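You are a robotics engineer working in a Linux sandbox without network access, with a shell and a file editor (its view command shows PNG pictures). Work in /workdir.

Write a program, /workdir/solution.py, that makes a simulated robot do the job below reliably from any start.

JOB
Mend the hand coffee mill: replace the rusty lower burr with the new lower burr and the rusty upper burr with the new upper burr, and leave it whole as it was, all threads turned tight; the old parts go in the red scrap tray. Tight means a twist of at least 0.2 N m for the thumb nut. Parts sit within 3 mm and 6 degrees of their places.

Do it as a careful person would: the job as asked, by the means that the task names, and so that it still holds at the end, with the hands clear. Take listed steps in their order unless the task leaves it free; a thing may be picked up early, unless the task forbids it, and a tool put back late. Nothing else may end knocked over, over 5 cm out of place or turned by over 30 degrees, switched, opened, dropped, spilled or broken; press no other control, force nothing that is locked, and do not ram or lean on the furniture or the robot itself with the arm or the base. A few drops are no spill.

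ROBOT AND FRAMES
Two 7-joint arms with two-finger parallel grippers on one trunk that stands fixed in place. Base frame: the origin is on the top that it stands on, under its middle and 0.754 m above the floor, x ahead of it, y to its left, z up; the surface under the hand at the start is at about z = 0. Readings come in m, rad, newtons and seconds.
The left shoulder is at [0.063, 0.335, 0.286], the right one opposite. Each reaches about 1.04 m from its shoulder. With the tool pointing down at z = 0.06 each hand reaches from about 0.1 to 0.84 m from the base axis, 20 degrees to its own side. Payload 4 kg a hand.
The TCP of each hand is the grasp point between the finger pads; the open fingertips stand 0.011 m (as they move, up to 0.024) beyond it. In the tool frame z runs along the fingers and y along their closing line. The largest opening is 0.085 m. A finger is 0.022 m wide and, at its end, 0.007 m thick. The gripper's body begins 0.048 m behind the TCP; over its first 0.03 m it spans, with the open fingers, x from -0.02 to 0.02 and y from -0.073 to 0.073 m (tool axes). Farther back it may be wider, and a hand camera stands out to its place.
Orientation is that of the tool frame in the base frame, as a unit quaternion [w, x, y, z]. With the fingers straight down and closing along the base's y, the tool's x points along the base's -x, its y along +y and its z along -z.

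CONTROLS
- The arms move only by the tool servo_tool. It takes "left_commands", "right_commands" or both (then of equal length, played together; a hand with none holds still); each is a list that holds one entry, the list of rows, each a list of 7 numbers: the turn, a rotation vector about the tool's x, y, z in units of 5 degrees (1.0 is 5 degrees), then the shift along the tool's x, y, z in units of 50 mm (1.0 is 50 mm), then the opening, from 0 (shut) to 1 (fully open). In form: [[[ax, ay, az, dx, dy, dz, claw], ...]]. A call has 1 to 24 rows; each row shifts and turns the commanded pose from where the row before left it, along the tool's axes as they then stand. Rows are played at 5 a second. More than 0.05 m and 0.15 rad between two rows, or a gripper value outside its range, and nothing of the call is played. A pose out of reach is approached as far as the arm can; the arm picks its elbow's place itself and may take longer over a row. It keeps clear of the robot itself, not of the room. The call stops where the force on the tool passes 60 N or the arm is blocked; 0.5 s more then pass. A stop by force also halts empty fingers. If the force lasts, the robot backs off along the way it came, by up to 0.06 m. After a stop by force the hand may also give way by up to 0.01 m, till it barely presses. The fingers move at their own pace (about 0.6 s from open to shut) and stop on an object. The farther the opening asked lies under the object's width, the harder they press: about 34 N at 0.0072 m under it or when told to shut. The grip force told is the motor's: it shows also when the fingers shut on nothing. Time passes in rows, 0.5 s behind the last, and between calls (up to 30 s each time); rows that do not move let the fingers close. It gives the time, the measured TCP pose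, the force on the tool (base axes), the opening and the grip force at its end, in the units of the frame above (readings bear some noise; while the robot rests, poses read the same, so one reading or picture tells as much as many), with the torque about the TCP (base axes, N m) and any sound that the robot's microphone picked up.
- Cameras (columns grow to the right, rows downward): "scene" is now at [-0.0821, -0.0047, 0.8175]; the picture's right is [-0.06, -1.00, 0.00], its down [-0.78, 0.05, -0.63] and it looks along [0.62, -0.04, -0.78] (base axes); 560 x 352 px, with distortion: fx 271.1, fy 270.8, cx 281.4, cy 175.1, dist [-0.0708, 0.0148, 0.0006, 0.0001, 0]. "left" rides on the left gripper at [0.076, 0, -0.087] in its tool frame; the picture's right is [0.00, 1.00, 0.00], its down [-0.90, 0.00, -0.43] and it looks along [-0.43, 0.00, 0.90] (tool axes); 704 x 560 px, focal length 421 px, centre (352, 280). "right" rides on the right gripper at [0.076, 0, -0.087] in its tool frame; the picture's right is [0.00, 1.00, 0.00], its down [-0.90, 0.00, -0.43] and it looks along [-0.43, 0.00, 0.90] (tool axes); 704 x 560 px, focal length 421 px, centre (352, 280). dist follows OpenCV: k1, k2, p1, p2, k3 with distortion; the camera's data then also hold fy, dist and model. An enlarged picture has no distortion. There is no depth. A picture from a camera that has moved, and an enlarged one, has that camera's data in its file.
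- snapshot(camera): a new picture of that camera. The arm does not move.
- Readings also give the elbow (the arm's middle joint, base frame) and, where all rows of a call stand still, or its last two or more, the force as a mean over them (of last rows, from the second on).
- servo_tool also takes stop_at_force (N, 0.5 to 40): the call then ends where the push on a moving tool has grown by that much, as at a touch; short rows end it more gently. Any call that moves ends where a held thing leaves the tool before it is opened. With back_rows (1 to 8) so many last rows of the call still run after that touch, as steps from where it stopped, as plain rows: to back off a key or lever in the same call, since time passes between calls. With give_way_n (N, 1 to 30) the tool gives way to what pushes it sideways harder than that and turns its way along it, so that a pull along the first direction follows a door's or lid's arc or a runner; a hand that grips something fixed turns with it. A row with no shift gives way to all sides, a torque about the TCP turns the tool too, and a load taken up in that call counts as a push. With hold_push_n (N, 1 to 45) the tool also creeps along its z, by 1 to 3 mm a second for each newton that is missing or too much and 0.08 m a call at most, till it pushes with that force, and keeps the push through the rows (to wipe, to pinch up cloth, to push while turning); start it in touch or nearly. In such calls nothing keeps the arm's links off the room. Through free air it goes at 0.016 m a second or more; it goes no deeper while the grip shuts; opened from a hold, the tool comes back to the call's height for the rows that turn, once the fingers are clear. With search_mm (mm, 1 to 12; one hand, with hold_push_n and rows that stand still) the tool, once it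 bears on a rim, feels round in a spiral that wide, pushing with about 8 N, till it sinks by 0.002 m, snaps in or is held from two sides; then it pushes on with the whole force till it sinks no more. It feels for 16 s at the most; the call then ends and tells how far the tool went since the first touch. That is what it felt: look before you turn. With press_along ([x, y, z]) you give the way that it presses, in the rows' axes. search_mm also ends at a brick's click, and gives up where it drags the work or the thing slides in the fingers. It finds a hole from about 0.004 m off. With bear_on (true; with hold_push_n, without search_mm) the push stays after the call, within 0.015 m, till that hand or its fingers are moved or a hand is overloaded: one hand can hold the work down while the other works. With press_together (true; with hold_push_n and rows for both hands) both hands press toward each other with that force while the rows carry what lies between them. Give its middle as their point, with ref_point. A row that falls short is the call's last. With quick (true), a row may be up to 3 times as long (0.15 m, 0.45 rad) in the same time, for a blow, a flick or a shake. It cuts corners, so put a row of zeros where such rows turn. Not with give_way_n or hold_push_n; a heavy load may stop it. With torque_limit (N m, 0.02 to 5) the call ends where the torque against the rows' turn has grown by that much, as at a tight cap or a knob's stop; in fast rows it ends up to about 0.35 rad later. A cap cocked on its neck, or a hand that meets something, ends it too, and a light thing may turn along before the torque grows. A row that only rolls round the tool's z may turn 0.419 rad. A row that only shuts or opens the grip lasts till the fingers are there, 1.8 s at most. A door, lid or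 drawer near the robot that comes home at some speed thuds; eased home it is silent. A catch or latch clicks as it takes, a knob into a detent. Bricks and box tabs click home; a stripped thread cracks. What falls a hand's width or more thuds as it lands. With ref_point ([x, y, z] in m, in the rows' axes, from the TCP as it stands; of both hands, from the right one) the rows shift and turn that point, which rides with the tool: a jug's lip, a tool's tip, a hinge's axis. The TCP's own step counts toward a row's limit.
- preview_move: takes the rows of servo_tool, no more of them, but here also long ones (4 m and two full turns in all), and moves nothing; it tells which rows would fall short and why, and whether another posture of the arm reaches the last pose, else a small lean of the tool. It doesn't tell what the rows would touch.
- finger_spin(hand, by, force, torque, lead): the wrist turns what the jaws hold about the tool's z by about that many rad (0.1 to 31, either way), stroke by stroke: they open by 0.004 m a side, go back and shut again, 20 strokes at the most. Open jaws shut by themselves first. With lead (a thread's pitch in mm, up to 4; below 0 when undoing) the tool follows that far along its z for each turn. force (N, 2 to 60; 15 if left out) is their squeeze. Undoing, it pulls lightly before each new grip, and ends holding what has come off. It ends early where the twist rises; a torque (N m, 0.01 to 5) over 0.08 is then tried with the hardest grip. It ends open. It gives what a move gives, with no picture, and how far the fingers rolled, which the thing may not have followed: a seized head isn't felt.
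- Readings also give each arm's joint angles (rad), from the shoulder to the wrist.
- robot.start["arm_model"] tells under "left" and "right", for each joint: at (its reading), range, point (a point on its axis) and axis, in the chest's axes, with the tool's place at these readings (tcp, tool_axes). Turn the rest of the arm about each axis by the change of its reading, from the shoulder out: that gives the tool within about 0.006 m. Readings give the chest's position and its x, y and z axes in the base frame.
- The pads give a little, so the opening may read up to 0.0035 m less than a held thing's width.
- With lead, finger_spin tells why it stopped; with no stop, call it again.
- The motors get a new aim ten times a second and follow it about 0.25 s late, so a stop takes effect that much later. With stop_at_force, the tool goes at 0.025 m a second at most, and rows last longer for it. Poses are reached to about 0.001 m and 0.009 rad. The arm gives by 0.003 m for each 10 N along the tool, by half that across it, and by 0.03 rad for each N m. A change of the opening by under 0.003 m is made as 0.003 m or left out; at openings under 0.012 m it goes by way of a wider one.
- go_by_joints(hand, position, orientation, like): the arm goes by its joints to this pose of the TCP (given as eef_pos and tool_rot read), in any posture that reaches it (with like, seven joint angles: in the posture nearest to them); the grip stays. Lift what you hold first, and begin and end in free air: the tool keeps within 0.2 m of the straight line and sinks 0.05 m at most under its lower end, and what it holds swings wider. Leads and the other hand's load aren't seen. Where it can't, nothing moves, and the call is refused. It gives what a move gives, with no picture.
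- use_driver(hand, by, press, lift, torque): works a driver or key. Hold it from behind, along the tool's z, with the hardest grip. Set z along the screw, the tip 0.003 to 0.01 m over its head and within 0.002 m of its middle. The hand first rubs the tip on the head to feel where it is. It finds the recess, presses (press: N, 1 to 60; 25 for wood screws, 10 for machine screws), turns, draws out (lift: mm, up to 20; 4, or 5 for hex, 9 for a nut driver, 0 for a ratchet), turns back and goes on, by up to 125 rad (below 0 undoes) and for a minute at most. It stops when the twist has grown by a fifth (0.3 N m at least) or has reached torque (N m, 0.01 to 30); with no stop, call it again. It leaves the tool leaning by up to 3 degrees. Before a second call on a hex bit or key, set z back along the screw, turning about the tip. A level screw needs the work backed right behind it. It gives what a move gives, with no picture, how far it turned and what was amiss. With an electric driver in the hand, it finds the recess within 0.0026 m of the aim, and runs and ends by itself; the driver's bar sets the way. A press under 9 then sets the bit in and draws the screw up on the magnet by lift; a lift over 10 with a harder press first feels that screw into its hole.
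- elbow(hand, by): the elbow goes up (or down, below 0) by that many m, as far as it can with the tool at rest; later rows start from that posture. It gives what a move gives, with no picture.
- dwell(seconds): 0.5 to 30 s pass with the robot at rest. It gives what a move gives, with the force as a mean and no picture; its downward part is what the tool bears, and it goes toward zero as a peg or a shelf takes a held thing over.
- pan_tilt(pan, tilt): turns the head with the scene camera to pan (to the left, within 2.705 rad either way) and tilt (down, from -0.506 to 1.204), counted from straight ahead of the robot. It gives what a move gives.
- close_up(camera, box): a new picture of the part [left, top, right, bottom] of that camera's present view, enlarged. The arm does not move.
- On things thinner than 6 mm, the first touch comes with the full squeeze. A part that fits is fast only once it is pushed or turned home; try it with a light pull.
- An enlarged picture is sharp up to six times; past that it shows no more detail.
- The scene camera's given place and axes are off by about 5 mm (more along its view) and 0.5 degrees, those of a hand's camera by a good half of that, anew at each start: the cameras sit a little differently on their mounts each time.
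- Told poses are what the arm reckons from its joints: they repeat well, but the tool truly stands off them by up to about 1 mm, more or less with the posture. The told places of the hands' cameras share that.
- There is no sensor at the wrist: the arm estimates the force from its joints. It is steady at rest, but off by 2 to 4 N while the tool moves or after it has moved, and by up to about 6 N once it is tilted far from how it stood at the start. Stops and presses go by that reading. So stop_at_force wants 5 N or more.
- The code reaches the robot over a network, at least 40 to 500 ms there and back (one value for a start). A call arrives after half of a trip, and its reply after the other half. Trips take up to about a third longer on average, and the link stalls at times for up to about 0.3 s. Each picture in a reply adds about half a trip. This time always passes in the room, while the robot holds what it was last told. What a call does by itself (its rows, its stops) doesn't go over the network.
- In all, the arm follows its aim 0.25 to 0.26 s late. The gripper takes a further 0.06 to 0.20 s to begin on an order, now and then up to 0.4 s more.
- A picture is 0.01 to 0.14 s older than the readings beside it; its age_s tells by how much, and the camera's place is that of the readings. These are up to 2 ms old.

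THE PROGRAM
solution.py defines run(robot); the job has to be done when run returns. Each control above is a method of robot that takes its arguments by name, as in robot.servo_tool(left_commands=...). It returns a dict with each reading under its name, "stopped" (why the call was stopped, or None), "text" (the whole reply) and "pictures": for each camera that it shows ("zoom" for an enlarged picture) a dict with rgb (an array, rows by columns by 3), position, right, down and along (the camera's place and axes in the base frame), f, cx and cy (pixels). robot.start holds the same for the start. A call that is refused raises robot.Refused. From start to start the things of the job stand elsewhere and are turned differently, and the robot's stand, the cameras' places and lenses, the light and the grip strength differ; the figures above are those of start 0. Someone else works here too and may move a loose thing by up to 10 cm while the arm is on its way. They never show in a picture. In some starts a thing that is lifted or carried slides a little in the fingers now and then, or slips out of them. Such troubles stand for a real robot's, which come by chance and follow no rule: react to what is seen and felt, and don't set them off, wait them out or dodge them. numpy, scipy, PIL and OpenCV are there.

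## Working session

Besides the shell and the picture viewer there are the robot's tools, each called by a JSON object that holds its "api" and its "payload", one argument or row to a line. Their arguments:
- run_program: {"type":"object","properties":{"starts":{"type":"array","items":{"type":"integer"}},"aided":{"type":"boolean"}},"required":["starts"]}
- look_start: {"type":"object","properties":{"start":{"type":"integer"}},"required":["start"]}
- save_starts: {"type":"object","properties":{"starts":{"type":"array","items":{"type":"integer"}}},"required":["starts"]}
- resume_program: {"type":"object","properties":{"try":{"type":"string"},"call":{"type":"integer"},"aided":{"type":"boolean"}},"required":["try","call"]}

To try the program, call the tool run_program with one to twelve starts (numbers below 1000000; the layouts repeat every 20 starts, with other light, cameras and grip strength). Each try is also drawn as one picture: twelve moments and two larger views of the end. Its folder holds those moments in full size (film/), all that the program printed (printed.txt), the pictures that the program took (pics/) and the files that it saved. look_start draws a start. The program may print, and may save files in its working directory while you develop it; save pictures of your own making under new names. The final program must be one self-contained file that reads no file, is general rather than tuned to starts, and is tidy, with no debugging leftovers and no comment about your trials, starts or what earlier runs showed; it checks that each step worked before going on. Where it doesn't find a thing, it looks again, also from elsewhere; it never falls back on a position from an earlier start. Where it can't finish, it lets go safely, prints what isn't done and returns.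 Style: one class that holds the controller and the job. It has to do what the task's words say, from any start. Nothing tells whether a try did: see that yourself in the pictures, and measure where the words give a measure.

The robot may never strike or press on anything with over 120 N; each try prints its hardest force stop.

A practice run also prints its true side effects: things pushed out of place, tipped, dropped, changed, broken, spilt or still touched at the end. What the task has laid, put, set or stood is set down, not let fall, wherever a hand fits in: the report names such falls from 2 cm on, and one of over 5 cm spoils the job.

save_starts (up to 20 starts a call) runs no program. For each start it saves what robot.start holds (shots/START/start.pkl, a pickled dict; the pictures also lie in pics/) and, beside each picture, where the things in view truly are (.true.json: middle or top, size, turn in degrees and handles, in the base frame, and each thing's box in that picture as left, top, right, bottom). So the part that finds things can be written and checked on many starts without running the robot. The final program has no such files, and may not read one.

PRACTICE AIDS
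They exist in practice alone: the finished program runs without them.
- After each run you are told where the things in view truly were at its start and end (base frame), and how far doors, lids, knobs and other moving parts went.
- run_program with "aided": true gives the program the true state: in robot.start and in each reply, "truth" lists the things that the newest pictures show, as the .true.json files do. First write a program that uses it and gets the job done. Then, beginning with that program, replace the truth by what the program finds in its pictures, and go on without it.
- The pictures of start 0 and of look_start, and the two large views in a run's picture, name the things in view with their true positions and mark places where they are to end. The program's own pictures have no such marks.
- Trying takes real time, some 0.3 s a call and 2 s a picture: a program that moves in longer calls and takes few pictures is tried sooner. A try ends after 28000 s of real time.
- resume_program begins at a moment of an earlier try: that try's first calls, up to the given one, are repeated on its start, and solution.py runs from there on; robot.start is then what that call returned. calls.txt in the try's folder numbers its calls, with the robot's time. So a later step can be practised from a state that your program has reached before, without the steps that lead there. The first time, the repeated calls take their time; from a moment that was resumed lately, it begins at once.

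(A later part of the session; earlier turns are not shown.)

```bash
cd /workdir && sed -n 820,1250p dev/core.py
```

```text
                -axes, axes @ np.cross(np.eye(3), np.radians(ray)), np.eye(3)[:, :2]]))
            places.append(rim - (BOARD_TOP + HOPPER.seat + HOPPER.face[0, 2]) * UP)
        doubt = np.array([0.003] * 3 + [0.3] * 3 + [10.0] * 2)
        system = np.vstack([*slopes, np.diag(0.0005 / doubt)])
        error = np.linalg.lstsq(system, np.concatenate([*places, np.zeros(8)]), rcond=None)[0]
        self.camera_error[hand] = shift(*error[:3]) @ turn(*error[3:6])
        self.note_axis(error[6:])
        self.pose["hopper"] = self.seat("hopper")

    def best_turned(self, views, kind, pose, yaws, slide):
        """The best fit of a shape whose yaw is not known."""
        fits = [self.fit(views, kind, pose @ turn(z=yaw), slide, spin=5.0) for yaw in yaws]
        pose, support = max(fits, key=lambda fit: fit[1])
        if support < 0.3:
            raise RuntimeError("the mill and its board could not be made out")
        return pose

    def measure_crank(self, hand):
        """The yaw of the crank under the thumb nut."""
        seat = self.seat("crank")
        self.travel(hand, self.viewpoint(hand, seat[:3, 3], HEADING[hand], 25, 0.26))
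        view = self.close_up(hand, apply(seat, ring(60, 12)[:, 0]))
        yaw = yaw_of(self.best_turned([view], CRANK_ARM, seat, range(0, 360, 4), 0.0015))
        self.pose["crank"] = seat @ turn(z=yaw)
        return yaw

    def survey(self):
        """Find the mill, calibrate both cameras on it, and find all else on the bench."""
        views = []
        for hand, attitudes in (
                ("left", ((0, 50), (30, 0), (-90, 0), (-90, 50))),
                ("right", ((-70, 0), (160, 0), (45, 0), (70, 50)))):
            self.stand_by(OTHER[hand])
            views.append(self.search(hand, "hopper"))
            self.calibrate(hand, attitudes)
        self.height_doubt = 0.0008
        self.board = self.best_turned(views, BOARD, self.seat("base"), range(-20, 21, 5), 0.03)
        self.crank_yaw = self.measure_crank("right")
        for name in ("new lower burr", "new upper burr"):
            self.search("right", name)
        return True

    # -------------------------------------------------------------- planning

    def obstacles(self, name):
        """Points of all other things, and a fence round the unseen space before the trunk."""
        near = apply(self.board, BOARD.bulk)[:, 0].min() - 0.08
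        y, z = np.meshgrid(np.arange(-0.26, 0.27, 0.04), np.arange(0, 0.29, 0.04))
        fence = np.column_stack([np.full(y.size, near), y.ravel(), z.ravel()])
        return np.vstack([fence, *(self.bulk(other) for other in self.pose if other != name)])

    def clearance(self, tool, opening, obstacles):
        """Room round the hand; less than none where it would dip into board or table."""
        low, high = self.hand_boxes(opening)
        local = apply(inv(tool), obstacles)[:, None]
        room = norm(np.maximum(np.maximum(low - local, local - high), 0), axis=2).min()
        grid = np.stack(np.meshgrid(*[np.linspace(0, 1, 4)] * 3), -1).reshape(-1, 1, 3)
        points = apply(tool, low + grid * (high - low))
        ground = BOARD_TOP * (norm(self.beyond_board(points), axis=-1) < 0.003)
        return min(room, 0.015) + 3 * min((points[..., 2] - ground).min(), 0)

    def strain(self, hand, tool):
        """How far a pose is beyond what the arm reaches with ease."""
        wrist = self.from_shoulder(hand, apply(tool, -WRIST_TO_TCP * UP))
        span = np.clip(norm(wrist), 0.28, 0.7)
        droop = np.arccos((span ** 2 + FOREARM ** 2 - UPPER_ARM ** 2) / (2 * span * FOREARM))
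        hinge = np.cross(UP, wrist)
        forearm = Rotation.from_rotvec(droop * hinge / norm(hinge)).apply(wrist / norm(wrist))
        bend = np.arccos(np.clip(forearm @ tool[:3, 2], -1, 1))
        return abs(norm(wrist) - span) + 0.1 * max(0, bend - 1.9)

    def ease(self, hand, tool, opening, obstacles):
        return self.clearance(tool, opening, obstacles) - self.strain(hand, tool)

    def best_grip(self, hand, name):
        """The tool pose that takes a part most easily; later attempts favour other sides."""
        kind, pose = self.shape[name], self.pose[name]
        if len(kind.yaws) > 1:
            return pose @ kind.grip
        pose = pose @ turn(z=-yaw_of(pose))
        if self.place[name] != "bench":
            return pose @ turn(z=HEADING[hand]) @ kind.grip
        obstacles = self.obstacles(name)
        favoured = HEADING[hand] * min(1, 1.6 - 0.3 * self.attempt)

        def merit(heading):
            ease = self.ease(hand, pose @ turn(z=heading) @ kind.grip, kind.opening, obstacles)
            return ease - 0.00002 * abs(heading - favoured)
        return pose @ turn(z=max(range(-130, 131, 5), key=merit)) @ kind.grip

    def hover(self, hand, name):
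        """The pose over a part from which it is measured and then taken."""
        grip = self.best_grip(hand, name)
        lowest = self.safe_height() if self.place[name] == "mill" else 0
        return shift(z=max(0.06, lowest - grip[2, 3])) @ grip

    def destination(self, hand, name, goal):
        """The pose in which the held part is to be put down."""
        kind = self.shape[name]
        upright = turn(z=self.crank_yaw if kind is CRANK else HEADING[hand])
        if goal == "mill":
            seat = self.seat(name)
            if kind is HOPPER:
                seat[:2, 3] = (seat + self.pose["housing"])[:2, 3] / 2
            return seat @ upright @ turn(y=kind.sag)
        if goal == "tray":
            tray = self.pose["tray"]
            tray = tray @ turn(z=180 * (abs(wrap(yaw_of(tray) - HEADING[hand])) > 90))
            taken = sum((inv(tray) @ self.pose[part])[0, 3] for part in self.things_at("tray"))
            return tray @ shift(-0.034 if taken > 0 else 0.034, 0, TRAY_FLOOR + 0.006) @ turn(y=13)
        yaws = range(0, 360, 45) if self.upset else [0]
        return self.free_spot(hand, name, [upright @ turn(z=yaw) for yaw in yaws])

    def free_spot(self, hand, name, attitudes):
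        """A pose on the board where the held part and all loose ones are easy to take."""
        kind, obstacles = self.shape[name], self.obstacles(name)
        plan = cKDTree(obstacles[:, :2])
        wish = self.pose["base"][:3, 3] + (-0.08, kind.aside * SIDE[hand], 0)
        grips = [(self.best_grip(hand, other), SHAPES[other].opening)
                 for other in self.things_at("bench") if other != "tray"]
        filled = [Delaunay(self.bulk(other)[:, :2]) for other in self.pose if other != name]
        spots = [shift(*wish + (x, y, 0))
                 for x in np.arange(-0.04, 0.19, 0.02) for y in np.arange(-0.16, 0.17, 0.02)]
        spots = [s for s in spots if all(area.find_simplex(s[:2, 3]) < 0 for area in filled)]

        def room(pose):
            outline = apply(pose, kind.bulk)
            return (min(plan.query(outline[:, :2])[0].min(), 0.022)
                    - 2 * norm(self.beyond_board(outline, 0.008), axis=1).max()
                    - 0.05 * norm(pose[:3, 3] - wish))

        def merit(pose):
            return (room(pose) + sum(self.clearance(*grip, apply(pose, kind.bulk)) for grip in grips)
                    + min(self.ease(hand, tool, kind.opening, obstacles[::3])
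                          for tool in (self.carrying(pose), pose @ kind.grip)))
        roomy = [pose for turned in attitudes
                 for pose in sorted((spot @ turned for spot in spots), key=room)[-40:]]
        return max(roomy, key=merit)

    def carrying(self, pose):
        """The tool pose that brings the held part into that pose."""
        return pose @ inv(self.held.pose)

    def stand_off(self, pose):
        """The pose from which the camera sees a destination past the held part."""
        tool = self.carrying(pose @ shift(-SHAPES[self.held.name].back))
        return shift(z=self.safe_height() - tool[2, 3]) @ tool

    # -------------------------------------------------------------- handling

    def close_in(self, hand, name):
        """Bring the open fingers down round a part."""
        grip = self.best_grip(hand, name)
        drop = (self.hover(hand, name) - grip)[2, 3] - 0.015
        self.travel(hand, shift(z=drop) @ grip)
        self.feel(hand, (grip - self.aim[hand])[2, 3], [drop - 0.008])
        if (self.tool(hand) - grip)[2, 3] > 0.004:
            raise RuntimeError(f"the fingers met something above the {name}")
        return grip

    def grip(self, hand, name):
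        self.fingers(hand, 0.0)
        if abs(self.width(hand) - self.shape[name].width) > 0.0036:
            raise RuntimeError(f"the fingers did not close on the {name}")

    def take(self, hand, name):
        """Grip and lift a part. A toppled one is to be put down a quarter turn nearer upright."""
        grip = self.close_in(hand, name)
        if self.place[name] == "mill" and name == "thumb nut":
            self.unscrew(hand)
            grip = self.tool(hand)
        else:
            self.grip(hand, name)
        x, _, z = (inv(self.tool(hand)) @ grip)[:3, 3]
        kind, part = self.shape[name], SHAPES[name]
        self.shape[name] = fallen(part, part.midway, *part.rests[0][1:]) if kind.lean > 90 else part
        pose = shift(x, 0, z) @ inv(kind.grip) @ kind.lying @ inv(self.shape[name].lying)
        self.held = SimpleNamespace(hand=hand, name=name, pose=pose)
        self.place[name] = "hand"
        self.follow_held(hand)
        self.lift(hand)

    def lift(self, hand):
        """Raise the held part off the bench, or up and off the shaft."""
        name = self.held.name
        on_shaft = self.off_axis(self.pose[name]) < 0.015
        rise = SHAFT_TOP + 0.008 - self.pose[name][2, 3] if on_shaft else 0.03
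        if rise > 0 and not self.feel(hand, rise, force=16):
            self.let_go(hand)
            raise RuntimeError(f"the {name} caught on something")

    def let_go(self, hand, room=None):
        kind = self.shape[self.held.name]
        self.note_release()
        self.fingers(hand, self.width(hand) + (room or kind.opening - kind.width))

    def measure_hold(self, hand):
        """See how the part really sits in the fingers."""
        name = self.held.name
        kind, view = self.shape[name], self.close_up(hand, self.bulk(name))
        view.load = None
        for slide, lean in ((0.002, 1.5), (0.008, 10.0)):
            pose, support = self.fit([view], kind, self.pose[name], slide, slide / 2, lean)
            if support > 0.55:
                self.held.pose = inv(view.tool) @ pose
                self.pose[name] = pose
                return

    def lower(self, hand, level, ledges=()):
        """Lower the held part until it bears; give how far it stays above the level."""
        name = self.held.name
        height = self.pose[name][2, 3]
        self.feel(hand, level - 0.003 - height, [z - height for z in (level, *ledges)], force=6)
        return self.pose[name][2, 3] - level

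    def set_down(self, hand, pose, room=None):
        self.travel(hand, shift(z=0.05) @ self.carrying(pose))
        if self.lower(hand, pose[2, 3]) > (0.02 if self.upset else 0.004):
            raise RuntimeError(f"something is in the way of the {self.held.name}")
        self.let_go(hand, room)
        self.move(hand, shift(z=0.04) @ self.aim[hand])

    def thread_on(self, hand, pose):
        """Lower the held part over the shaft onto its seat, feeling for the way where it catches.

        Just before the fit gets close, the arm's sideways error is made up for.
        """
        name = self.held.name
        self.travel(hand, shift(z=SHAFT_TOP + 0.014 - pose[2, 3]) @ self.carrying(pose))
        entry = SHAFT_TOP + 0.005 if SHAPES[name].snug else pose[2, 3] + 0.014
        if self.feel(hand, entry - self.pose[name][2, 3]):
            self.move(hand, shift(*(pose - self.pose[name])[:2, 3], -0.001) @ self.aim[hand])
        ledges = SHAFT_TOP, SHAFT_SHOULDER, pose[2, 3] + 0.008
        for _ in range(4):
            if self.lower(hand, pose[2, 3], ledges) < 0.004:
                self.let_go(hand)
                return
            down = self.aim[hand][:3, :3].T @ -UP
            self.play(hand, [self.aim[hand]] * 3,
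                      hold_push_n=6, search_mm=4, press_along=down.tolist())
            self.aim[hand] = self.tool(hand)
        raise RuntimeError(f"the {name} did not go onto its seat")

    def put(self, hand, name, goal):
        def lookout():
            return self.stand_off(self.destination(hand, name, goal))
        if goal == "bench":
            self.travel(hand, lookout())
            self.review(self.snapshot(hand))
        else:
            self.find(hand, "tray" if goal == "tray" else self.landmark(), lookout)
        self.measure_hold(hand)
        pose = self.destination(hand, name, goal)
        if goal == "mill":
            self.thread_on(hand, pose)
        else:
            self.set_down(hand, pose, room=0.005 if goal == "tray" else None)

    # --------------------------------------------------------- the thumb nut

    def stroke(self, hand, start, end, **options):
        """Take a new grip on the nut at one heading and turn it to the other."""
        self.fingers(hand, NUT.opening)
        self.roll(hand, self.heading(hand, self.aim[hand]) - start)
        self.grip(hand, "thumb nut")
        free = self.roll(hand, start - end, THREAD_PITCH, **options)
        self.nut_gap += THREAD_PITCH * (self.heading(hand, self.tool(hand)) - start) / 360
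        self.nut_gap = float(np.clip(self.nut_gap, 0, THREAD_LENGTH))
        return free

    def unscrew(self, hand):
        """Undo the nut until a light pull lifts it."""
        for _ in range(12):
            self.stroke(hand, *STROKE)
            before = self.aim[hand]
            if self.nut_gap == THREAD_LENGTH:
                if self.feel(hand, 0.006, [0.003]):
                    return
                self.move(hand, before)
        raise RuntimeError("the thumb nut does not come off")

    def bears(self, hand, twist):
        """Turn the nut on slowly and let go; tell whether it bore that twist."""
        self.reading = self.robot.finger_spin(
            hand=hand, by=1.5, force=30, torque=twist, lead=THREAD_PITCH / MM)
        self.aim[hand], self.opening[hand] = self.tool(hand), NUT.opening
        return "torque asked for" in self.reading["text"]

    def tighten(self, hand):
        """Run the nut down its thread in long strokes and turn it tight."""
        self.close_in(hand, "thumb nut")
        for _ in range(10):
            stopped = not self.stroke(hand, *STROKE[::-1], torque_limit=0.3)
            if (stopped or not self.nut_gap) and all(self.bears(hand, twist) for twist in TWISTS):
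                return
        raise RuntimeError("the thumb nut does not get tight")

    # --------------------------------------------------------------- the job

    def crank_askew(self):
        return wrap(yaw_of(self.pose["crank"]) - self.crank_yaw)

    def misfit(self, name):
        """How far a part on the mill is from where it should be put, as a share of the tolerance."""
        askew = self.crank_askew() if name == "crank" else 0
        return max(self.off_axis(self.pose[name]) / PLACE_TOLERANCE, abs(askew) / YAW_TOLERANCE)

    def back_off(self, hand):
        """After a mishap, take the hand straight up from whatever it was doing."""
        if self.held:
            self.lift(hand)
            return
        if self.opening[hand] == 0:
            self.fingers(hand, self.width(hand) + 0.01)
        self.feel(hand, 0.04, force=16)

    def bring(self, hand, name, goal):
        """Tell whether a part is seen on the mill, in the tray or on the bench; else take it there."""
        if not self.held:
            self.stand_by(OTHER[hand])
            if hand == "left" and "tray" not in self.pose:
                self.search(hand, "tray")
            if self.upset and self.place[name] != "mill":
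                self.examine(hand, name)
            self.upset = self.shape[name] is not SHAPES[name]
            self.opening[hand] = self.shape[name].opening
            if not self.upset:
                self.find(hand, name, lambda: self.hover(hand, name))
                strictness = min(0.9, 0.35 + 0.15 * self.attempt)
                if self.place[name] == goal and (goal != "mill" or self.misfit(name) < strictness):
                    return True
            self.take(hand, name)
        self.put(hand, name, "bench" if self.upset else goal)
        return False

    def fasten(self, hand):
        """Tighten the thumb nut, and see how far that has dragged the crank along."""
        if not self.bring(hand, "thumb nut", "mill"):
            return False
        self.tighten(hand)
        self.measure_crank(hand)
        return True

    def withdraw(self):
        """Put down what is still held and take the hands clear."""
        if self.held:
            self.put(self.held.hand, self.held.name, "bench")
        for hand in (self.busy, OTHER[self.busy]):
            self.stand_by(hand)
        return True

    def persist(self, action, *details):
        """Repeat an action until it tells that it is done, backing off after each mishap."""
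        for self.attempt in range(ATTEMPTS):
            try:
                if self.mishap:
                    self.mishap = False
                    self.back_off(self.busy)
                if action(*details):
                    return True
            except (RuntimeError, self.robot.Refused) as error:
                self.mishap = self.upset = True
                print(f"Mishap: {error}.")
        return False

    def mend(self):
        moves = [(f"bring the {name} to the {goal}", self.bring, hand, name, goal)
                 for hand, name, goal in STEPS]
        fastening = ("tighten the thumb nut", self.fasten, "right")
        plan = [("find the mill and the new burrs", self.survey), *moves, fastening]
        resets = 0
        while plan and resets < 3 and self.persist(*plan[0][1:]):
            del plan[0]
            if not plan and abs(self.crank_askew()) > 0.8 * YAW_TOLERANCE:
                plan, resets = [moves[0], *moves[-2:], fastening], resets + 1
        undone = [step[0] for step in plan]
        if not self.persist(self.withdraw):
            undone.append("take the hands clear")
        print(f"Not done: {'; '.join(undone)}." if undone else "The mill is mended.")


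def run(robot):
    MillMender(robot).mend()
```

```bash
cd /workdir && cat dev/tail.py dev/mk.sh dev/lg.sh dev/ed.py dev/off.py; ls runs | tail -30
```

```text
# ======================= development logging =======================
import time as _time, traceback as _tb, pickle as _pk, sys as _sys
np.set_printoptions(precision=1, suppress=True, linewidth=250)


_print, _log = print, open("log.txt", "w")


def print(*a):
    _print(*a, file=_log, flush=True)
    if not str(a[0]).startswith((" ", "STEP", "CALIB")):
        _print(" ".join(map(str, a))[-260:])


class Proxy:
    def __init__(s, r):
        s.r, s.start, s.Refused, s.n, s.truth, s.t0 = r, r.start, r.Refused, 0, {}, _time.time()

    def __getattr__(s, k):
        def call(**kw):
            o = getattr(s.r, k)(**kw); s.n += 1
            if k in ("snapshot", "close_up"):
                s.truth = {t["name"]: t for t in o.get("truth") or []}
            if k == "dwell":
                print(f"  [{s.n}] dwell F", o["right_contact_force"], "T", o["right_wrist_torque"])
            return o
        return call


TRUE = {"base": "coffee mill base", "housing": "burr housing", "hopper": "bean hopper", "crank": "mill crank", "tray": "red scrap tray"}


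def P(p):
    return f"{p[:3, 3] * 1000} lean {lean_of(p):.1f} yaw {yaw_of(p):.1f}"


class Dev(MillMender):
    def true(s, name):
        t = s.robot.truth.get(TRUE.get(name, name)) or next((v for k, v in s.robot.truth.items() if name in k), None)
        return f" TRUE {t.get('centre')} {t.get('foot_top_z')} yaw {t.get('yaw')} tilt {t.get('tilt')}" if t else ""

    def play(s, hand, poses, **o):
        try:
            return super().play(hand, poses, **o)
        finally:
            s.log(hand, poses[-1])

    def swing(s, hand, goal):
        try:
            return super().swing(hand, goal)
        finally:
            s.log(hand, goal)

    def log(s, hand, goal):
        l, t = s.reading, s.tool(hand)
        f = _sys._getframe(2)
        print(f"  [{s.robot.n}] t{l.get('time')} rt{int(_time.time() - s.robot.t0)} {hand[0]} {f.f_back.f_code.co_name}.{f.f_code.co_name}", t[:3, 3] * 1000, f"h{s.heading(hand, t):.1f}", "e", (t - goal)[:3, 3] * 1000,
              turn_of(t @ inv(goal)), "F", l[hand + "_contact_force"], "Tz", l[hand + "_wrist_torque"][2], "w", l[hand + "_gripper_width"], "j", np.array(l[hand + "_joint angles"]), "el", np.array(l[hand + "_elbow"]) * 100,
              [x[:150] for x in l["text"].split("\n") if not x.startswith(("left_", "right_", "chest", "head", "time", "left j", "right j"))] or "")

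    def view_of(s, hand, picture):
        v = super().view_of(hand, picture)
        v.n = s.robot.n
        VIEWS[v.n] = {k: x for k, x in vars(v).items() if k != "image"}
        VIEWS[v.n]["truth"] = s.robot.truth
        return v

    def fit(s, views, kind, guess, *a, **k):
        pose, sup = super().fit(views, kind, guess, *a, **k)
        if kind.hulls:
            s.cands.append((round(sup, 2), kind.lean, round(yaw_of(pose))))
            return pose, sup
        name = next((n for n, x in SHAPES.items() if x is kind), "board")
        FITS.append(([v.n for v in views], name, guess.copy(), a, k, pose.copy(), sup, dict(s.camera_error), views[0].load is None))
        if name != "board":
            extra = f" col {s.coloured(views[0], kind, pose):.2f}" + (f" teeth {s.teeth(views[0], pose @ shift(z=0.012)):.4f}" if "burr" in name else "")
            print(f" FIT [{views[0].n}] {name} sup {sup:.2f}{extra} {P(pose)} moved {(pose - guess)[:3, 3] * 1000}" + s.true(name))
        return pose, sup

    cands = []

    def how_it_lies(s, views, name, rests):
        s.cands = []
        t = _time.process_time()
        r = super().how_it_lies(views, name, rests)
        best = {}
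        for c in sorted(s.cands):
            best[c[1]] = c
        LIES.append(([v.n for v in views], name, dict(s.camera_error)))
        print(f"LIES [{views[0].n}] {name} {r} {s.shape[name].lean} {P(s.pose[name])} {list(best.values())} cpu {_time.process_time() - t:.0f}" + s.true(name))
        return r

    def abuse(s, hand, name, mode, rng):
        """Test rig: pick a part off the bench and let it go tilted."""
        part = SHAPES[name]
        s.stand_by(OTHER[hand])
        pinch = {"thumb nut": ((0, 0, 14), 28, 5.5), "hopper": ((0, -42.8, 52), 4.5, 5), "housing": ((0, 0, 71), 54, 11)}.get(name, ((0, 0, 17.5), 55, 11))
        if mode == "flip" and name not in ("crank", "hopper"):
            s.shape[name], s.upset = fallen(part, *part.rests[-1]), True
            for _ in range(2):
                s.opening[hand] = s.shape[name].opening
                s.take(hand, name)
                s.put(hand, name, "bench")
            print("DROPPED", name, "mirrored")
            return
        if name == "crank":
            drop = turn(x=rng.choice([-50, 50])) @ attitude(0, 0)
        elif mode == "flip" or name == "thumb nut":
            s.shape[name] = fallen(part, 0, *pinch)
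            drop = attitude(0, 100 if mode == "flip" else 48)
        else:
            drop = attitude(0, 55 if name == "hopper" else -39)
        s.opening[hand] = s.shape[name].opening
        s.take(hand, name)
        at = s.bulk(name).mean(0)
        obstacles = s.obstacles(name)
        for _ in range(500):
            tool = turn(z=rng.uniform(-180, 180)) @ drop
            pts = apply(tool @ s.held.pose, np.vstack(part.pieces))
            tool = shift(*at[:2] - pts.mean(0)[:2] + rng.uniform(-0.03, 0.03, 2), BOARD_TOP + 0.003 - pts[:, 2].min()) @ tool
            while s.clearance(tool, s.width(hand) + 0.02, np.array([[5.0, 5, 5]])) < 0.0149:
                tool = shift(z=0.005) @ tool
            if mode == "flip":
                tool = shift(z=0.03) @ tool
            pts = apply(tool @ s.held.pose, np.vstack(part.pieces))
            if s.ease(hand, tool, 0.06, obstacles) > 0.0145 and cKDTree(obstacles[:, :2]).query(pts[:, :2])[0].min() > 0.012:
                break
        else:
            print("NO DROP POSE")
            return
        s.travel(hand, tool)
        s.let_go(hand, 0.02)
        print("DROPPED", name, mode, P(tool))

    def torture(s, skip=0):
        rng = np.random.default_rng(int(s.robot.start["pictures"]["scene"]["rgb"].sum()))
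        s.persist(s.survey)
        for hand, name in [step[:2] for step in STEPS[:4]] + [("right", str(rng.choice(["new lower burr", "new upper burr"])))]:
            if not s.persist(s.bring, hand, name, "bench"):
                return
            try:
                s.abuse(hand, name, str(rng.choice(["side", "flip"], p=[0.3, 0.7] if "burr" in name else [0.55, 0.45])), rng)
            except (RuntimeError, s.robot.Refused) as error:
                print("ABUSE FAILED", error)
                s.shape[name] = SHAPES[name]
            s.mishap = s.upset = True
            print("RECOVERED", name, s.persist(s.bring, hand, name, "bench"), s.true(name))
            if s.held or s.upset:
                return

    def best_turned(s, views, kind, *a):
        n = len(FITS); p = super().best_turned(views, kind, *a)
        print(" TURNED", FITS[-1][1], P(p), sorted({(round(f[6], 2), round(yaw_of(f[5]))) for f in FITS[n:]})[::-1][:5])
        return p

    def calibrate(s, hand, *a):
        super().calibrate(hand, *a)
        e = s.camera_error[hand]
        print("CALIB", hand, e[:3, 3] * 1000, np.round(turn_of(e), 2).tolist(), "mill", P(s.pose["base"]), s.true("hopper"))

    def bears(s, hand, twist):
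        r = super().bears(hand, twist)
        text = [x[:70] for x in s.reading["text"].split("\n") if x.startswith(("fingers", "stopped"))]
        if "truth" in s.robot.start:
            s.snapshot(hand)
        print("TWIST", twist, r, text, "gap", round(s.nut_gap * 1000, 2), [(s.robot.truth.get(k) or {}).get("yaw") for k in ("thumb nut", "mill crank")])
        return r

    def misfit(s, name):
        r = super().misfit(name)
        print(" MISFIT", name, round(r, 2), "axis", P(s.pose["base"]))
        return r

    def persist(s, action, *a):
        print("STEP", action.__name__, a, "call", s.robot.n, "cpu", round(_time.process_time()))
        STATES[s.robot.n] = _pk.dumps({k: v for k, v in vars(s).items() if k not in ("robot", "reading", "first_view", "last_view", "shape")})
        return super().persist(action, *a)


VIEWS, FITS, STATES, LIES = {}, [], {}, []


def run(robot):
    m = Dev(Proxy(robot))
    try:
        MODE
    except Exception:
        print("ABORT", _tb.format_exc())
    STATES["lies"] = LIES
    _pk.dump((VIEWS, FITS, STATES), open("log.pkl", "wb"))
#!/bin/bash
# mk.sh 'statement'
cd /workdir; python3 - "$1" <<'X'
import sys
open('solution.py','w').write(open('dev/core.py').read()+open('dev/tail.py').read().replace('MODE',sys.argv[1]))
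X
python3 -m py_compile solution.py; python3 -m pyflakes dev/core.py 2>/dev/null
#!/bin/bash
# lg.sh run from to : compact log between call numbers
python3 - "$@" <<'X'
import sys,re
a,b=int(sys.argv[2]),int(sys.argv[3]); n=0
for l in open(f'/workdir/runs/{sys.argv[1]}/log.txt'):
    m=re.search(r'\[(\d+)\]',l)
    if m: n=int(m.group(1))
    if a<=n<=b:
        l=re.sub(r' j \[.*?\] el \[.*?\]','',l); l=re.sub(r' rt\d+','',l); l=re.sub(r' +',' ',l).replace('[ ','[').replace(', ',',')
        l=re.sub(r'stopped in row (\d+) \(\w+ hand\): ',r'STOP\1 ',l); l=re.sub(r'; the commanded.*','',l).replace('the force on the tool changed by as much as was asked','force')
        print(l.strip()[:230])
X
class Ed:
    def __init__(s,f='/workdir/dev/core.py'): s.f=f; s.s=open(f).read()
    def rep(s,old,new):
        assert s.s.count(old)==1,(s.s.count(old),old)
        s.s=s.s.replace(old,new)
    def between(s,x,y,new):
        assert s.s.count(x)==1,(s.s.count(x),x)
        i=s.s.index(x); j=s.s.index(y,i); s.s=s.s[:i]+new+s.s[j:]
    def save(s): open(s.f,'w').write(s.s)
import sys,json,pickle,time
sys.path.insert(0,'/workdir/dev')
from core import *
import core
from rect import load
np.set_printoptions(precision=2,suppress=True,linewidth=200)
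class Fake:
    start=pickle.load(open('/workdir/shots/0/start.pkl','rb'))
    class Refused(Exception): pass
m=MillMender(Fake())
MOUNT={}
for h in SIDE:
    v=m.view_of(h,Fake.start['pictures'][h]); MOUNT[h]=inv(v.tool)@v.told
def V(f,h,w=0.085):
    c=load(f) if isinstance(f,str) else f
    v=m.view_of(h,c); v.tool=v.told@inv(MOUNT[h]); v.opening=w; v.rgb=c['rgb']; return v
def draw(v,items,txt=''):
    im=(255*(v.rgb/255)**0.7).astype(np.uint8)[:,:,::-1].copy()
    for kind,pose in items:
        P=apply(pose,kind.edges[:,0]); F=kind.edges[:,2]@pose[:3,:3].T
        ok=m.in_sight(v,P)&(((m.camera(v)[:3,3]-P)*F).sum(1)>0.005)
        for p in m.project(v,P[ok]): cv2.circle(im,(int(p[0]*8),int(p[1]*8)),14,(0,255,0),-1,cv2.LINE_AA,3)
    cv2.putText(im,txt,(5,25),0,0.8,(0,0,255),2)
    return im
def sheet(ims,n,sc,out='/tmp/a.png'):
    ims=[cv2.resize(i,(int(704*sc),int(560*sc)),interpolation=cv2.INTER_AREA) for i in ims]
    ims+=[ims[0]*0]*(-len(ims)%n)
    cv2.imwrite(out,np.vstack([np.hstack(ims[i:i+n]) for i in range(0,len(ims),n)]))
import glob,os
class Run:
    def __init__(s,d):
        s.d='/workdir/runs/'+d; s.views,s.fits,s.states=pickle.load(open(s.d+'/log.pkl','rb'))
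        fs=sorted(f[:-4] for f in glob.glob(s.d+'/pics/*.png') if not os.path.basename(f).startswith('000'))
        s.file=dict(zip(sorted(k for k in s.views if k),fs))
    def view(s,n):
        c=load(s.file[n]); v=m.view_of('left',c); vars(v).update(s.views[n]); v.rgb=c['rgb']
        f=[f for f in s.fits if max(f[0])>=n]; m.camera_error=dict((f[0] if f else s.fits[-1])[7])
        return v
    def show(s,ns,n=5,sc=0.55):
        ims=[]
        for k in ns:
            v=s.view(k); F=[f for f in s.fits if f[0]==[k]]
            if F:
                f=max(F,key=lambda f:f[6])
                if f[8]: v.load=None
                ims.append(draw(v,[(SHAPES.get(f[1],CRANK),f[5])],f'{k} {f[1]} {f[6]:.2f}'))
            else: ims.append(draw(v,[],str(k)))
        sheet(ims,n,sc); return ims
011_start0
011_start1
011_start19
012_start0
012_start1
012_start14
012_start19
013_start10
013_start11
013_start12
013_start16
013_start2
013_start3
013_start4
013_start5
013_start6
013_start7
013_start8
013_start9
014_start12
015_start20
015_start24
015_start27
015_start31
016_start21
016_start22
016_start25
016_start33
016_start36
016_start39
```

```bash
cd /workdir && cat runs/016_start36/printed.txt | cut -c1-220; grep -n "60 N\|passes\|blocked\|force passed\| N " runs/016_start36/log.txt | cut -c1-330 | head; grep -n "" runs/016_start36/calls.txt | tail -3
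```

```text
DROPPED thumb nut mirrored
LIES [133] thumb nut True 0 [ 404.1 -109.8    9.5] lean 5.6 yaw -0.1 [(0.45, 90, -108), (0.66, 180, 0), (0.77, 0, 0)] cpu 3 TRUE [0.404, -0.11, 0.021] [0.012, 0.03] yaw -102.0 tilt 180
RECOVERED thumb nut True  TRUE [0.404, -0.11, 0.021] [0.012, 0.03] yaw -102.0 tilt 180
DROPPED crank flip [ 442.8 -281.    79.2] lean 130.0 yaw 122.4
LIES [172] crank False 0 [ 437.1 -309.9   12. ] lean 0.0 yaw -57.8 [(0.41, 0, 0), (0.43, 80, 90), (0.39, 180, 180)] cpu 10 TRUE [0.437, -0.27, 0.025] [0.005, 0.044] yaw 127.0 tilt 76
LIES [176] crank True 80 [452.5  22.8   9.9] lean 1.0 yaw 0.2 [(0.38, 0, 90), (0.51, 80, 0), (0.46, 180, -90)] cpu 9 TRUE [0.437, -0.27, 0.025] [0.005, 0.044] yaw 127.0 tilt 76
Mishap: the right hand did not get where it should.
LIES [189] crank False 80 [452.5  22.8   9.9] lean 1.0 yaw 0.2 [(0.5, 0, -180), (0.57, 80, 90), (0.48, 180, 180)] cpu 5 TRUE [0.437, -0.27, 0.025] [0.005, 0.044] yaw 127.0 tilt 76
LIES [193] crank False 80 [452.5  22.8   9.9] lean 1.0 yaw 0.2 [(0.44, 0, -106), (0.56, 80, -11), (0.41, 180, 77)] cpu 4 TRUE [0.437, -0.27, 0.025] [0.005, 0.044] yaw 127.0 tilt 76
LIES [198] crank False 80 [452.5  22.8   9.9] lean 1.0 yaw 0.2 [(0.38, 0, 57), (0.38, 80, 158), (0.42, 180, -115)] cpu 1 TRUE [0.437, -0.27, 0.025] [0.005, 0.044] yaw 127.0 tilt 76
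LIES [206] crank False 80 [452.5  22.8   9.9] lean 1.0 yaw 0.2 [(0.37, 0, -91), (0.42, 80, 82), (0.56, 180, -107)] cpu 2 TRUE [0.437, -0.27, 0.025] [0.005, 0.044] yaw 127.0 tilt 76
LIES [210] crank False 80 [452.5  22.8   9.9] lean 1.0 yaw 0.2 [(0.33, 0, -180), (0.45, 80, 143), (0.37, 180, -105)] cpu 13 TRUE [0.437, -0.27, 0.025] [0.005, 0.044] yaw 127.0 tilt 76
LIES [214] crank False 80 [452.5  22.8   9.9] lean 1.0 yaw 0.2 [(0.38, 0, 0), (0.4, 80, 91), (0.38, 180, 75)] cpu 15 TRUE [0.437, -0.27, 0.025] [0.005, 0.044] yaw 127.0 tilt 76
LIES [218] crank False 80 [452.5  22.8   9.9] lean 1.0 yaw 0.2 [(0.4, 0, -180), (0.41, 80, 142), (0.36, 180, 180)] cpu 15 TRUE [0.437, -0.27, 0.025] [0.005, 0.044] yaw 127.0 tilt 76
LIES [225] crank False 80 [452.5  22.8   9.9] lean 1.0 yaw 0.2 [(0.38, 0, -180), (0.39, 80, 92), (0.5, 180, -106)] cpu 24 TRUE [0.437, -0.27, 0.025] [0.005, 0.044] yaw 127.0 tilt 76
LIES [229] crank False 80 [452.5  22.8   9.9] lean 1.0 yaw 0.2 [(0.36, 80, -89), (0.39, 0, 179), (0.37, 180, -179)] cpu 17 TRUE [0.437, -0.27, 0.025] [0.005, 0.044] yaw 127.0 tilt 76
LIES [237] crank False 80 [452.5  22.8   9.9] lean 1.0 yaw 0.2 [(0.17, 0, -14), (0.28, 80, 156), (0.2, 180, -20)] cpu 1 TRUE [0.437, -0.27, 0.025] [0.005, 0.044] yaw 127.0 tilt 76
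LIES [241] crank False 80 [452.5  22.8   9.9] lean 1.0 yaw 0.2 [(0.37, 0, -180), (0.42, 80, 90), (0.43, 180, 90)] cpu 6 TRUE [0.437, -0.27, 0.025] [0.005, 0.044] yaw 127.0 tilt 76
LIES [245] crank False 80 [452.5  22.8   9.9] lean 1.0 yaw 0.2 [(0.39, 0, 77), (0.29, 80, -15), (0.36, 180, -120)] cpu 1 TRUE [0.437, -0.27, 0.025] [0.005, 0.044] yaw 127.0 tilt 76
LIES [249] crank False 80 [452.5  22.8   9.9] lean 1.0 yaw 0.2 [(0.36, 0, 69), (0.46, 80, -90), (0.48, 180, -114)] cpu 8 TRUE [0.437, -0.27, 0.025] [0.005, 0.044] yaw 127.0 tilt 76
LIES [253] crank False 80 [452.5  22.8   9.9] lean 1.0 yaw 0.2 [(0.35, 0, -90), (0.41, 80, 88), (0.44, 180, -118)] cpu 20 TRUE [0.437, -0.27, 0.025] [0.005, 0.044] yaw 127.0 tilt 76
LIES [261] crank False 80 [452.5  22.8   9.9] lean 1.0 yaw 0.2 [(0.38, 0, 167), (0.51, 80, 84), (0.39, 180, -106)] cpu 2 TRUE [0.437, -0.27, 0.025] [0.005, 0.044] yaw 127.0 tilt 76
LIES [265] crank False 80 [452.5  22.8   9.9] lean 1.0 yaw 0.2 [(0.32, 0, 71), (0.45, 80, 173), (0.51, 180, -103)] cpu 5 TRUE [0.437, -0.27, 0.025] [0.005, 0.044] yaw 127.0 tilt 76
LIES [269] crank False 80 [452.5  22.8   9.9] lean 1.0 yaw 0.2 [(0.5, 0, 0), (0.43, 80, 90), (0.5, 180, 0)] cpu 12 TRUE [0.437, -0.27, 0.025] [0.005, 0.044] yaw 127.0 tilt 76
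LIES [273] crank True 80 [ 438.7 -270.8   13.2] lean 5.9 yaw 37.7 [(0.38, 0, -53), (0.57, 80, 38), (0.52, 180, -180)] cpu 5 TRUE [0.437, -0.27, 0.025] [0.005, 0.044] yaw 127.0 tilt 76
LIES [298] crank True 0 [ 447.1 -220.8   13.3] lean 3.3 yaw 43.6 [(0.64, 0, 44), (0.37, 80, 178), (0.46, 180, -136)] cpu 9 TRUE [0.414, -0.251, 0.033] [0.009, 0.057] yaw -137.0 tilt 2
RECOVERED crank True  TRUE [0.414, -0.251, 0.033] [0.009, 0.057] yaw -137.0 tilt 2
DROPPED hopper side [387.9 215.3  68.2] lean 125.0 yaw 103.0
LIES [345] hopper True 54 [429.1 203.6  10.9] lean 5.7 yaw 108.1 [(0.75, 54, 102), (0.35, 0, 0), (0.33, 180, 0)] cpu 7 TRUE [0.433, 0.197, 0.042] [-0.018, 0.103] yaw 128.0 tilt 54
LIES [375] hopper True 0 [428.6 189.1  11. ] lean 0.5 yaw -0.0 [(0.34, 54, 88), (0.71, 0, 0), (0.47, 180, 0)] cpu 8 TRUE [0.427, 0.19, 0.039] [0.012, 0.066] yaw -81.0 tilt 0
RECOVERED hopper True  TRUE [0.427, 0.19, 0.039] [0.012, 0.066] yaw -81.0 tilt 0
DROPPED housing mirrored
LIES [452] housing True 180 [426.9 296.7  11.2] lean 0.7 yaw -0.0 [(0.32, 90, 169), (0.58, 180, 0), (0.33, 0, 0)] cpu 5 TRUE [0.425, 0.298, 0.047] [0.012, 0.082] yaw 45.0 tilt 180
LIES [489] housing True 90 [427.6 298.1  11. ] lean 0.5 yaw 90.6 [(0.28, 180, 0), (0.67, 90, 91), (0.26, 0, 0)] cpu 5 TRUE [0.426, 0.299, 0.051] [0.007, 0.095] yaw -180.0 tilt 90
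LIES [520] housing True 0 [427.9 300.9  11.8] lean 0.4 yaw 0.0 [(0.31, 90, -51), (0.7, 0, 0), (0.33, 180, 0)] cpu 5 TRUE [0.426, 0.301, 0.047] [0.012, 0.082] yaw 80.0 tilt 0
RECOVERED housing True  TRUE [0.426, 0.301, 0.047] [0.012, 0.082] yaw 80.0 tilt 0
DROPPED new lower burr mirrored
LIES [580] new lower burr True 180 [ 486.4 -151.4   12.7] lean 2.0 yaw 0.0 [(0.31, 90, 163), (0.73, 0, 0), (0.73, 180, 0)] cpu 5 TRUE [0.486, -0.151, 0.019] [0.012, 0.025] yaw 39.0 tilt 180
LIES [606] new lower burr True 90 [ 569.  -191.5   12.2] lean 1.0 yaw -109.4 [(0.75, 90, -109), (0.61, 0, 0), (0.61, 180, 0)] cpu 3 TRUE [0.568, -0.191, 0.04] [0.002, 0.078] yaw 160.0 tilt 90
LIES [641] new lower burr True 180 [ 486.3 -150.9   12.3] lean 1.8 yaw 0.0 [(0.3, 90, -127), (0.77, 0, 0), (0.77, 180, 0)] cpu 3 TRUE [0.486, -0.15, 0.019] [0.012, 0.025] yaw -72.0 tilt 180
LIES [668] new lower burr True 90 [ 597.7 -201.5   12.5] lean 0.1 yaw -109.5 [(0.81, 90, -110), (0.65, 0, 0), (0.65, 180, 0)] cpu 3 TRUE [0.597, -0.201, 0.04] [0.002, 0.078] yaw -20.0 tilt 90
LIES [703] new lower burr True 180 [ 487.6 -151.3   11.9] lean 0.5 yaw 0.0 [(0.29, 90, 160), (0.81, 0, 0), (0.81, 180, 0)] cpu 3 TRUE [0.487, -0.151, 0.019] [0.012, 0.025] yaw 116.0 tilt 180
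LIES [730] new lower burr True 90 [ 567.9 -190.7   11.1] lean 1.6 yaw 69.5 [(0.74, 90, 70), (0.64, 180, 0), (0.64, 0, 0)] cpu 3 TRUE [0.566, -0.19, 0.039] [0.002, 0.076] yaw 159.0 tilt 90
RECOVERED new lower burr False  TRUE [0.525, -0.257, 0.292] [0.285, 0.299] yaw 177.0 tilt 0
160:  [182] t413.7 rt918 r travel.move [470.3  63.  206.9] h-0.5 e [  1.2   0.8 121.2] [-0.7 -6.1 -0.7] F [-0.6, 1.5, 2.1] Tz -0.11 w 0.0432 j [ 0.6  0.9 -0.1  0.8 -0.1  1.7 -0.7] el [ 33.1 -14.1  54.7] ['stops so far: 1, the hardest at 74 N', 'stopped in row 5 (right hand): the force on the tool passed its limit at 74 N (the re
748:748 1768.2 s servo_tool
749:749 1769.5 s servo_tool
750:750 1770.4 s servo_tool
```

```bash
cd /workdir && cat runs/016_start33/printed.txt | cut -c1-220; dev/lg.sh 016_start33 170 225
```

```text
DROPPED thumb nut side [ 447.4 -155.2   41.8] lean 132.0 yaw -92.4
LIES [107] thumb nut True 90 [ 449.  -138.3   12.3] lean 2.3 yaw -93.4 [(0.73, 90, -93), (0.44, 180, -1), (0.46, 0, 0)] cpu 3 TRUE [0.449, -0.138, 0.026] [0.008, 0.044] yaw 177.0 tilt 90
LIES [135] thumb nut True 0 [ 455.3 -158.3   13.2] lean 2.9 yaw 0.0 [(0.49, 90, -109), (0.55, 180, 0), (0.79, 0, 0)] cpu 3 TRUE [0.455, -0.159, 0.021] [0.012, 0.03] yaw -42.0 tilt 0
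RECOVERED thumb nut True  TRUE [0.455, -0.159, 0.021] [0.012, 0.03] yaw -42.0 tilt 0
DROPPED crank flip [ 458.3 -321.1   78.8] lean 130.0 yaw 146.0
LIES [175] crank True 80 [ 448.1 -307.2   12.6] lean 3.7 yaw -123.8 [(0.45, 0, -13), (0.57, 80, -124), (0.47, 180, -119)] cpu 4 TRUE [0.448, -0.307, 0.025] [0.005, 0.044] yaw 146.0 tilt 76
Mishap: the right hand did not get where it should.
Mishap: the right hand did not get where it should.
Mishap: the right hand did not get where it should.
LIES [222] crank True 0 [ 514.8 -329.8   12. ] lean 2.4 yaw 1.3 [(0.71, 0, 1), (0.39, 80, 91), (0.57, 180, -179)] cpu 6 TRUE [0.47, -0.332, 0.033] [0.009, 0.057] yaw -179.0 tilt 2
RECOVERED crank True  TRUE [0.47, -0.332, 0.033] [0.009, 0.057] yaw -179.0 tilt 2
DROPPED hopper flip [429.3 205.7 142.8] lean 80.0 yaw 78.1
LIES [274] hopper True 54 [375.4 137.8  -0.6] lean 3.4 yaw 145.7 [(0.51, 54, 146), (0.3, 180, 0), (0.43, 0, 0)] cpu 7 TRUE [0.381, 0.134, 0.03] [-0.03, 0.091] yaw 168.0 tilt 54
LIES [307] hopper True 0 [476.7 134.   11. ] lean 0.5 yaw -0.0 [(0.34, 54, -88), (0.41, 180, 0), (0.66, 0, 0)] cpu 10 TRUE [0.474, 0.134, 0.039] [0.012, 0.066] yaw -80.0 tilt 0
RECOVERED hopper True  TRUE [0.474, 0.134, 0.039] [0.012, 0.066] yaw -80.0 tilt 0
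DROPPED housing side [499.4 293.3  61.1] lean 141.0 yaw -104.9
LIES [356] housing True 90 [485.6 254.3  11.6] lean 0.3 yaw 74.0 [(0.27, 0, 0), (0.28, 180, 0), (0.62, 90, 74)] cpu 7 TRUE [0.484, 0.254, 0.051] [0.008, 0.094] yaw 164.0 tilt 90
LIES [386] housing True 0 [476.6 250.6  10.2] lean 0.4 yaw 0.0 [(0.3, 90, 1), (0.56, 0, 0), (0.43, 180, 0)] cpu 7 TRUE [0.475, 0.251, 0.047] [0.012, 0.082] yaw 83.0 tilt 0
RECOVERED housing True  TRUE [0.475, 0.251, 0.047] [0.012, 0.082] yaw 83.0 tilt 0
ABUSE FAILED the new upper burr slipped out of the fingers
LIES [411] new upper burr True 0 [ 600.2 -292.6   12.1] lean 0.8 yaw 0.0 [(0.32, 90, -17), (0.73, 0, 0), (0.77, 180, 0)] cpu 4 TRUE [0.6, -0.294, 0.023] [0.012, 0.034] yaw 93.0 tilt 0
RECOVERED new upper burr True  TRUE [0.6, -0.294, 0.023] [0.012, 0.034] yaw 93.0 tilt 0
[172] t386.5 r overviews.travel [459.6 -327.5 409.6] h69.9 e [-0.2 0.1 0.1] [0.2 0.2 -0.1] F [0.1,1.0,0.5] Tz -0.09 w 0.0339
[174] t389.7 r travel.move [467.4 -315.4 375.4] h69.9 e [0.1 0.1 -0.2] [0.2 0.2 -0.1] F [-2.3,1.2,3.9] Tz -0.12 w 0.0339
[176] t392.9 r examine.travel [405. -485.9 312.7] h69.9 e [-0.3 -0.2 0.2] [-0.2 0.1 -0.1] F [-0.8,0.5,-0.4] Tz -0.1 w 0.0339
LIES [175] crank True 80 [448.1 -307.2 12.6] lean 3.7 yaw -123.8 [(0.45,0,-13),(0.57,80,-124),(0.47,180,-119)] cpu 4 TRUE [0.448,-0.307,0.025] [0.005,0.044] yaw 146.0 tilt 76
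[182] t413.0 r close_in.travel [406.8 -297.3 309.7] h-123.5 e [0.6 0.2 -0.3] [0.1 0.2 0.3] F [-0.6,-0.6,-0.2] Tz -0.05 w 0.0339
[183] t414.8 r travel.move [406.2 -298.1 88.2] h-124.0 e [0. -0.6 0.2] [0.1 0. -0.2] F [-2.4,-1.1,2.9] Tz 0.11 w 0.04
[184] t418.6 r close_in.feel [406.7 -296.7 43.2] h-123.9 e [0.5 0.8 0.2] [0.2 -0.1 -0.1] F [-2.1,-1.5,0.1] Tz -0.12 w 0.04
[185] t419.6 r grip.fingers [406.8 -296.8 43.3] h-123.8 e [0.6 0.7 0.3] [0.2 -0.1 -0. ] F [-2.1,-1.6,0.4] Tz -0.12 w 0.0259
[186] t421.4 r lift.feel [406.8 -297.7 73.8] h-123.8 e [0.6 -0.2 0.8] [0.2 0.1 0. ] F [-0.3,-0.3,-2.3] Tz -0.25 w 0.0259
[187] t424.7 r travel.move [406.2 -297.9 310.8] h-123.8 e [0. -0.4 0.8] [0.1 0. -0. ] F [-2.5,-1.7,-0.1] Tz -0.11 w 0.0259
[194] t443.2 r put.travel [449.7 -225.6 309.9] h179.8 e [0.2 0.5 -0.1] [0.2 0. -0.1] F [-3.8,2.0,-0.5] Tz 0.01 w 0.0259
[195] t444.4 r travel.move [449.2 -226.1 309.6] h179.8 e [-0.3 0. -0.4] [-0.1 -17.8 -0.2] F [-2.9,1.4,-1.6] Tz 0.14 w 0.0259 ['right hand out of reach,approached as far as the arm can: row 2 (row 2: joint 6 at its end (1 is at the
Mishap: the right hand did not get where it should.
[196] t446.2 r lift.feel [449. -227.5 328.6] h179.2 e [-0.2 -1.4 -11. ] [1.1 -2.5 -0.6] F [-2.4,1.1,-2.3] Tz -0.12 w 0.0259
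[197] t447.9 r travel.move [448.8 -227.3 327.8] h179.2 e [-0.7 -1.2 -3.4] [0.9 -20.2 -1. ] F [-2.5,1.0,-2.3] Tz -0.13 w 0.0259 ['right hand out of reach,approached as far as the arm can: row 1 (row 1: joint 6 at its end (1 is at t
Mishap: the right hand did not get where it should.
[198] t449.8 r lift.feel [448.2 -228.9 345.6] h178.8 e [-0.6 -1.6 -12.2] [1.3 -2.3 -0.4] F [-1.1,1.0,-1.8] Tz -0.08 w 0.0259
[199] t452.1 r put.travel [449.5 -225.9 334.2] h179.9 e [0. 0.2 -0. ] [-0. 0.2 -0.1] F [-2.7,1.0,-0.4] Tz -0.01 w 0.0259
[200] t453.6 r travel.move [449.4 -226.3 335.4] h179.8 e [-0.1 -0.2 1.2] [0.2 -22. -0.2] F [-3.2,2.1,-2.4] Tz 0.1 w 0.0259 ['right hand out of reach,approached as far as the arm can: row 3 (row 3: joint 6 at its end (1 is at the s
Mishap: the right hand did not get where it should.
[201] t455.4 r lift.feel [448.6 -227.9 352.9] h179.4 e [-0.8 -1.6 -12.5] [0.8 -2. -0.4] F [-3.6,2.7,-2.4] Tz 0.12 w 0.0259
[208] t480.9 r put.travel [431.5 -314. 332.3] h-90.1 e [-0.2 0.4 -0.4] [0.1 0.1 -0. ] F [-1.4,2.5,0.2] Tz 0.02 w 0.0259
FIT [210] crank sup 0.89 col 1.00 [514.5 -328.9 290.7] lean 2.1 yaw -0.1 moved [0.1 -0.2 -0.3] TRUE [0.471,-0.33,0.314] [0.291,0.336] yaw -180.0 tilt 1
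[211] t484.5 r travel.move [430.6 -314. 100.1] h-90.0 e [0.3 0.3 -0.4] [0.1 0.2 0. ] F [-1.8,2.4,-1.6] Tz 0.07 w 0.0259
[212] t487.8 r lower.feel [429.7 -314.5 51.7] h-90.0 e [-0.6 -0.2 3.3] [0.2 0.1 0. ] F [-3.4,3.1,1.6] Tz 0.2 w 0.0253 ["STOP14 force
[213] t489.0 r let_go.fingers [429.7 -314.5 51.6] h-90.0 e [-0.6 -0.2 -0.1] [0.2 0.1 0. ] F [-3.0,3.1,1.5] Tz 0.18 w 0.048
[214] t489.8 r set_down.move [429.6 -315.1 92.3] h-89.8 e [-0.7 -0.8 0.6] [0.3 -0. 0.2] F [-3.0,2.6,-1.4] Tz 0.18 w 0.048
[215] t491.7 r travel.move [429.1 -315.2 310.6] h-90.0 e [-1.2 -0.9 0.6] [0.3 0.1 0. ] F [-3.0,3.7,-0.9] Tz 0.03 w 0.048
[219] t506.5 r overviews.travel [482.7 -355.7 409.5] h70.1 e [0.1 -0.5 -0. ] [0. -0.1 0.1] F [-2.0,0.3,0.1] Tz -0.1 w 0.048
[221] t510.3 r travel.move [477.3 -358.1 375.3] h70.1 e [-0.6 -0. -0.3] [0. -0.1 0.1] F [-1.0,-0.8,0.7] Tz 0.01 w 0.048
[223] t513.1 r examine.travel [416. -528.3 312.4] h69.9 e [0. 0. -0.1] [0. 0.1 -0.1] F [-1.0,2.0,0.4] Tz -0.23 w 0.048
LIES [222] crank True 0 [514.8 -329.8 12. ] lean 2.4 yaw 1.3 [(0.71,0,1),(0.39,80,91),(0.57,180,-179)] cpu 6 TRUE [0.47,-0.332,0.033] [0.009,0.057] yaw -179.0 tilt 2
```

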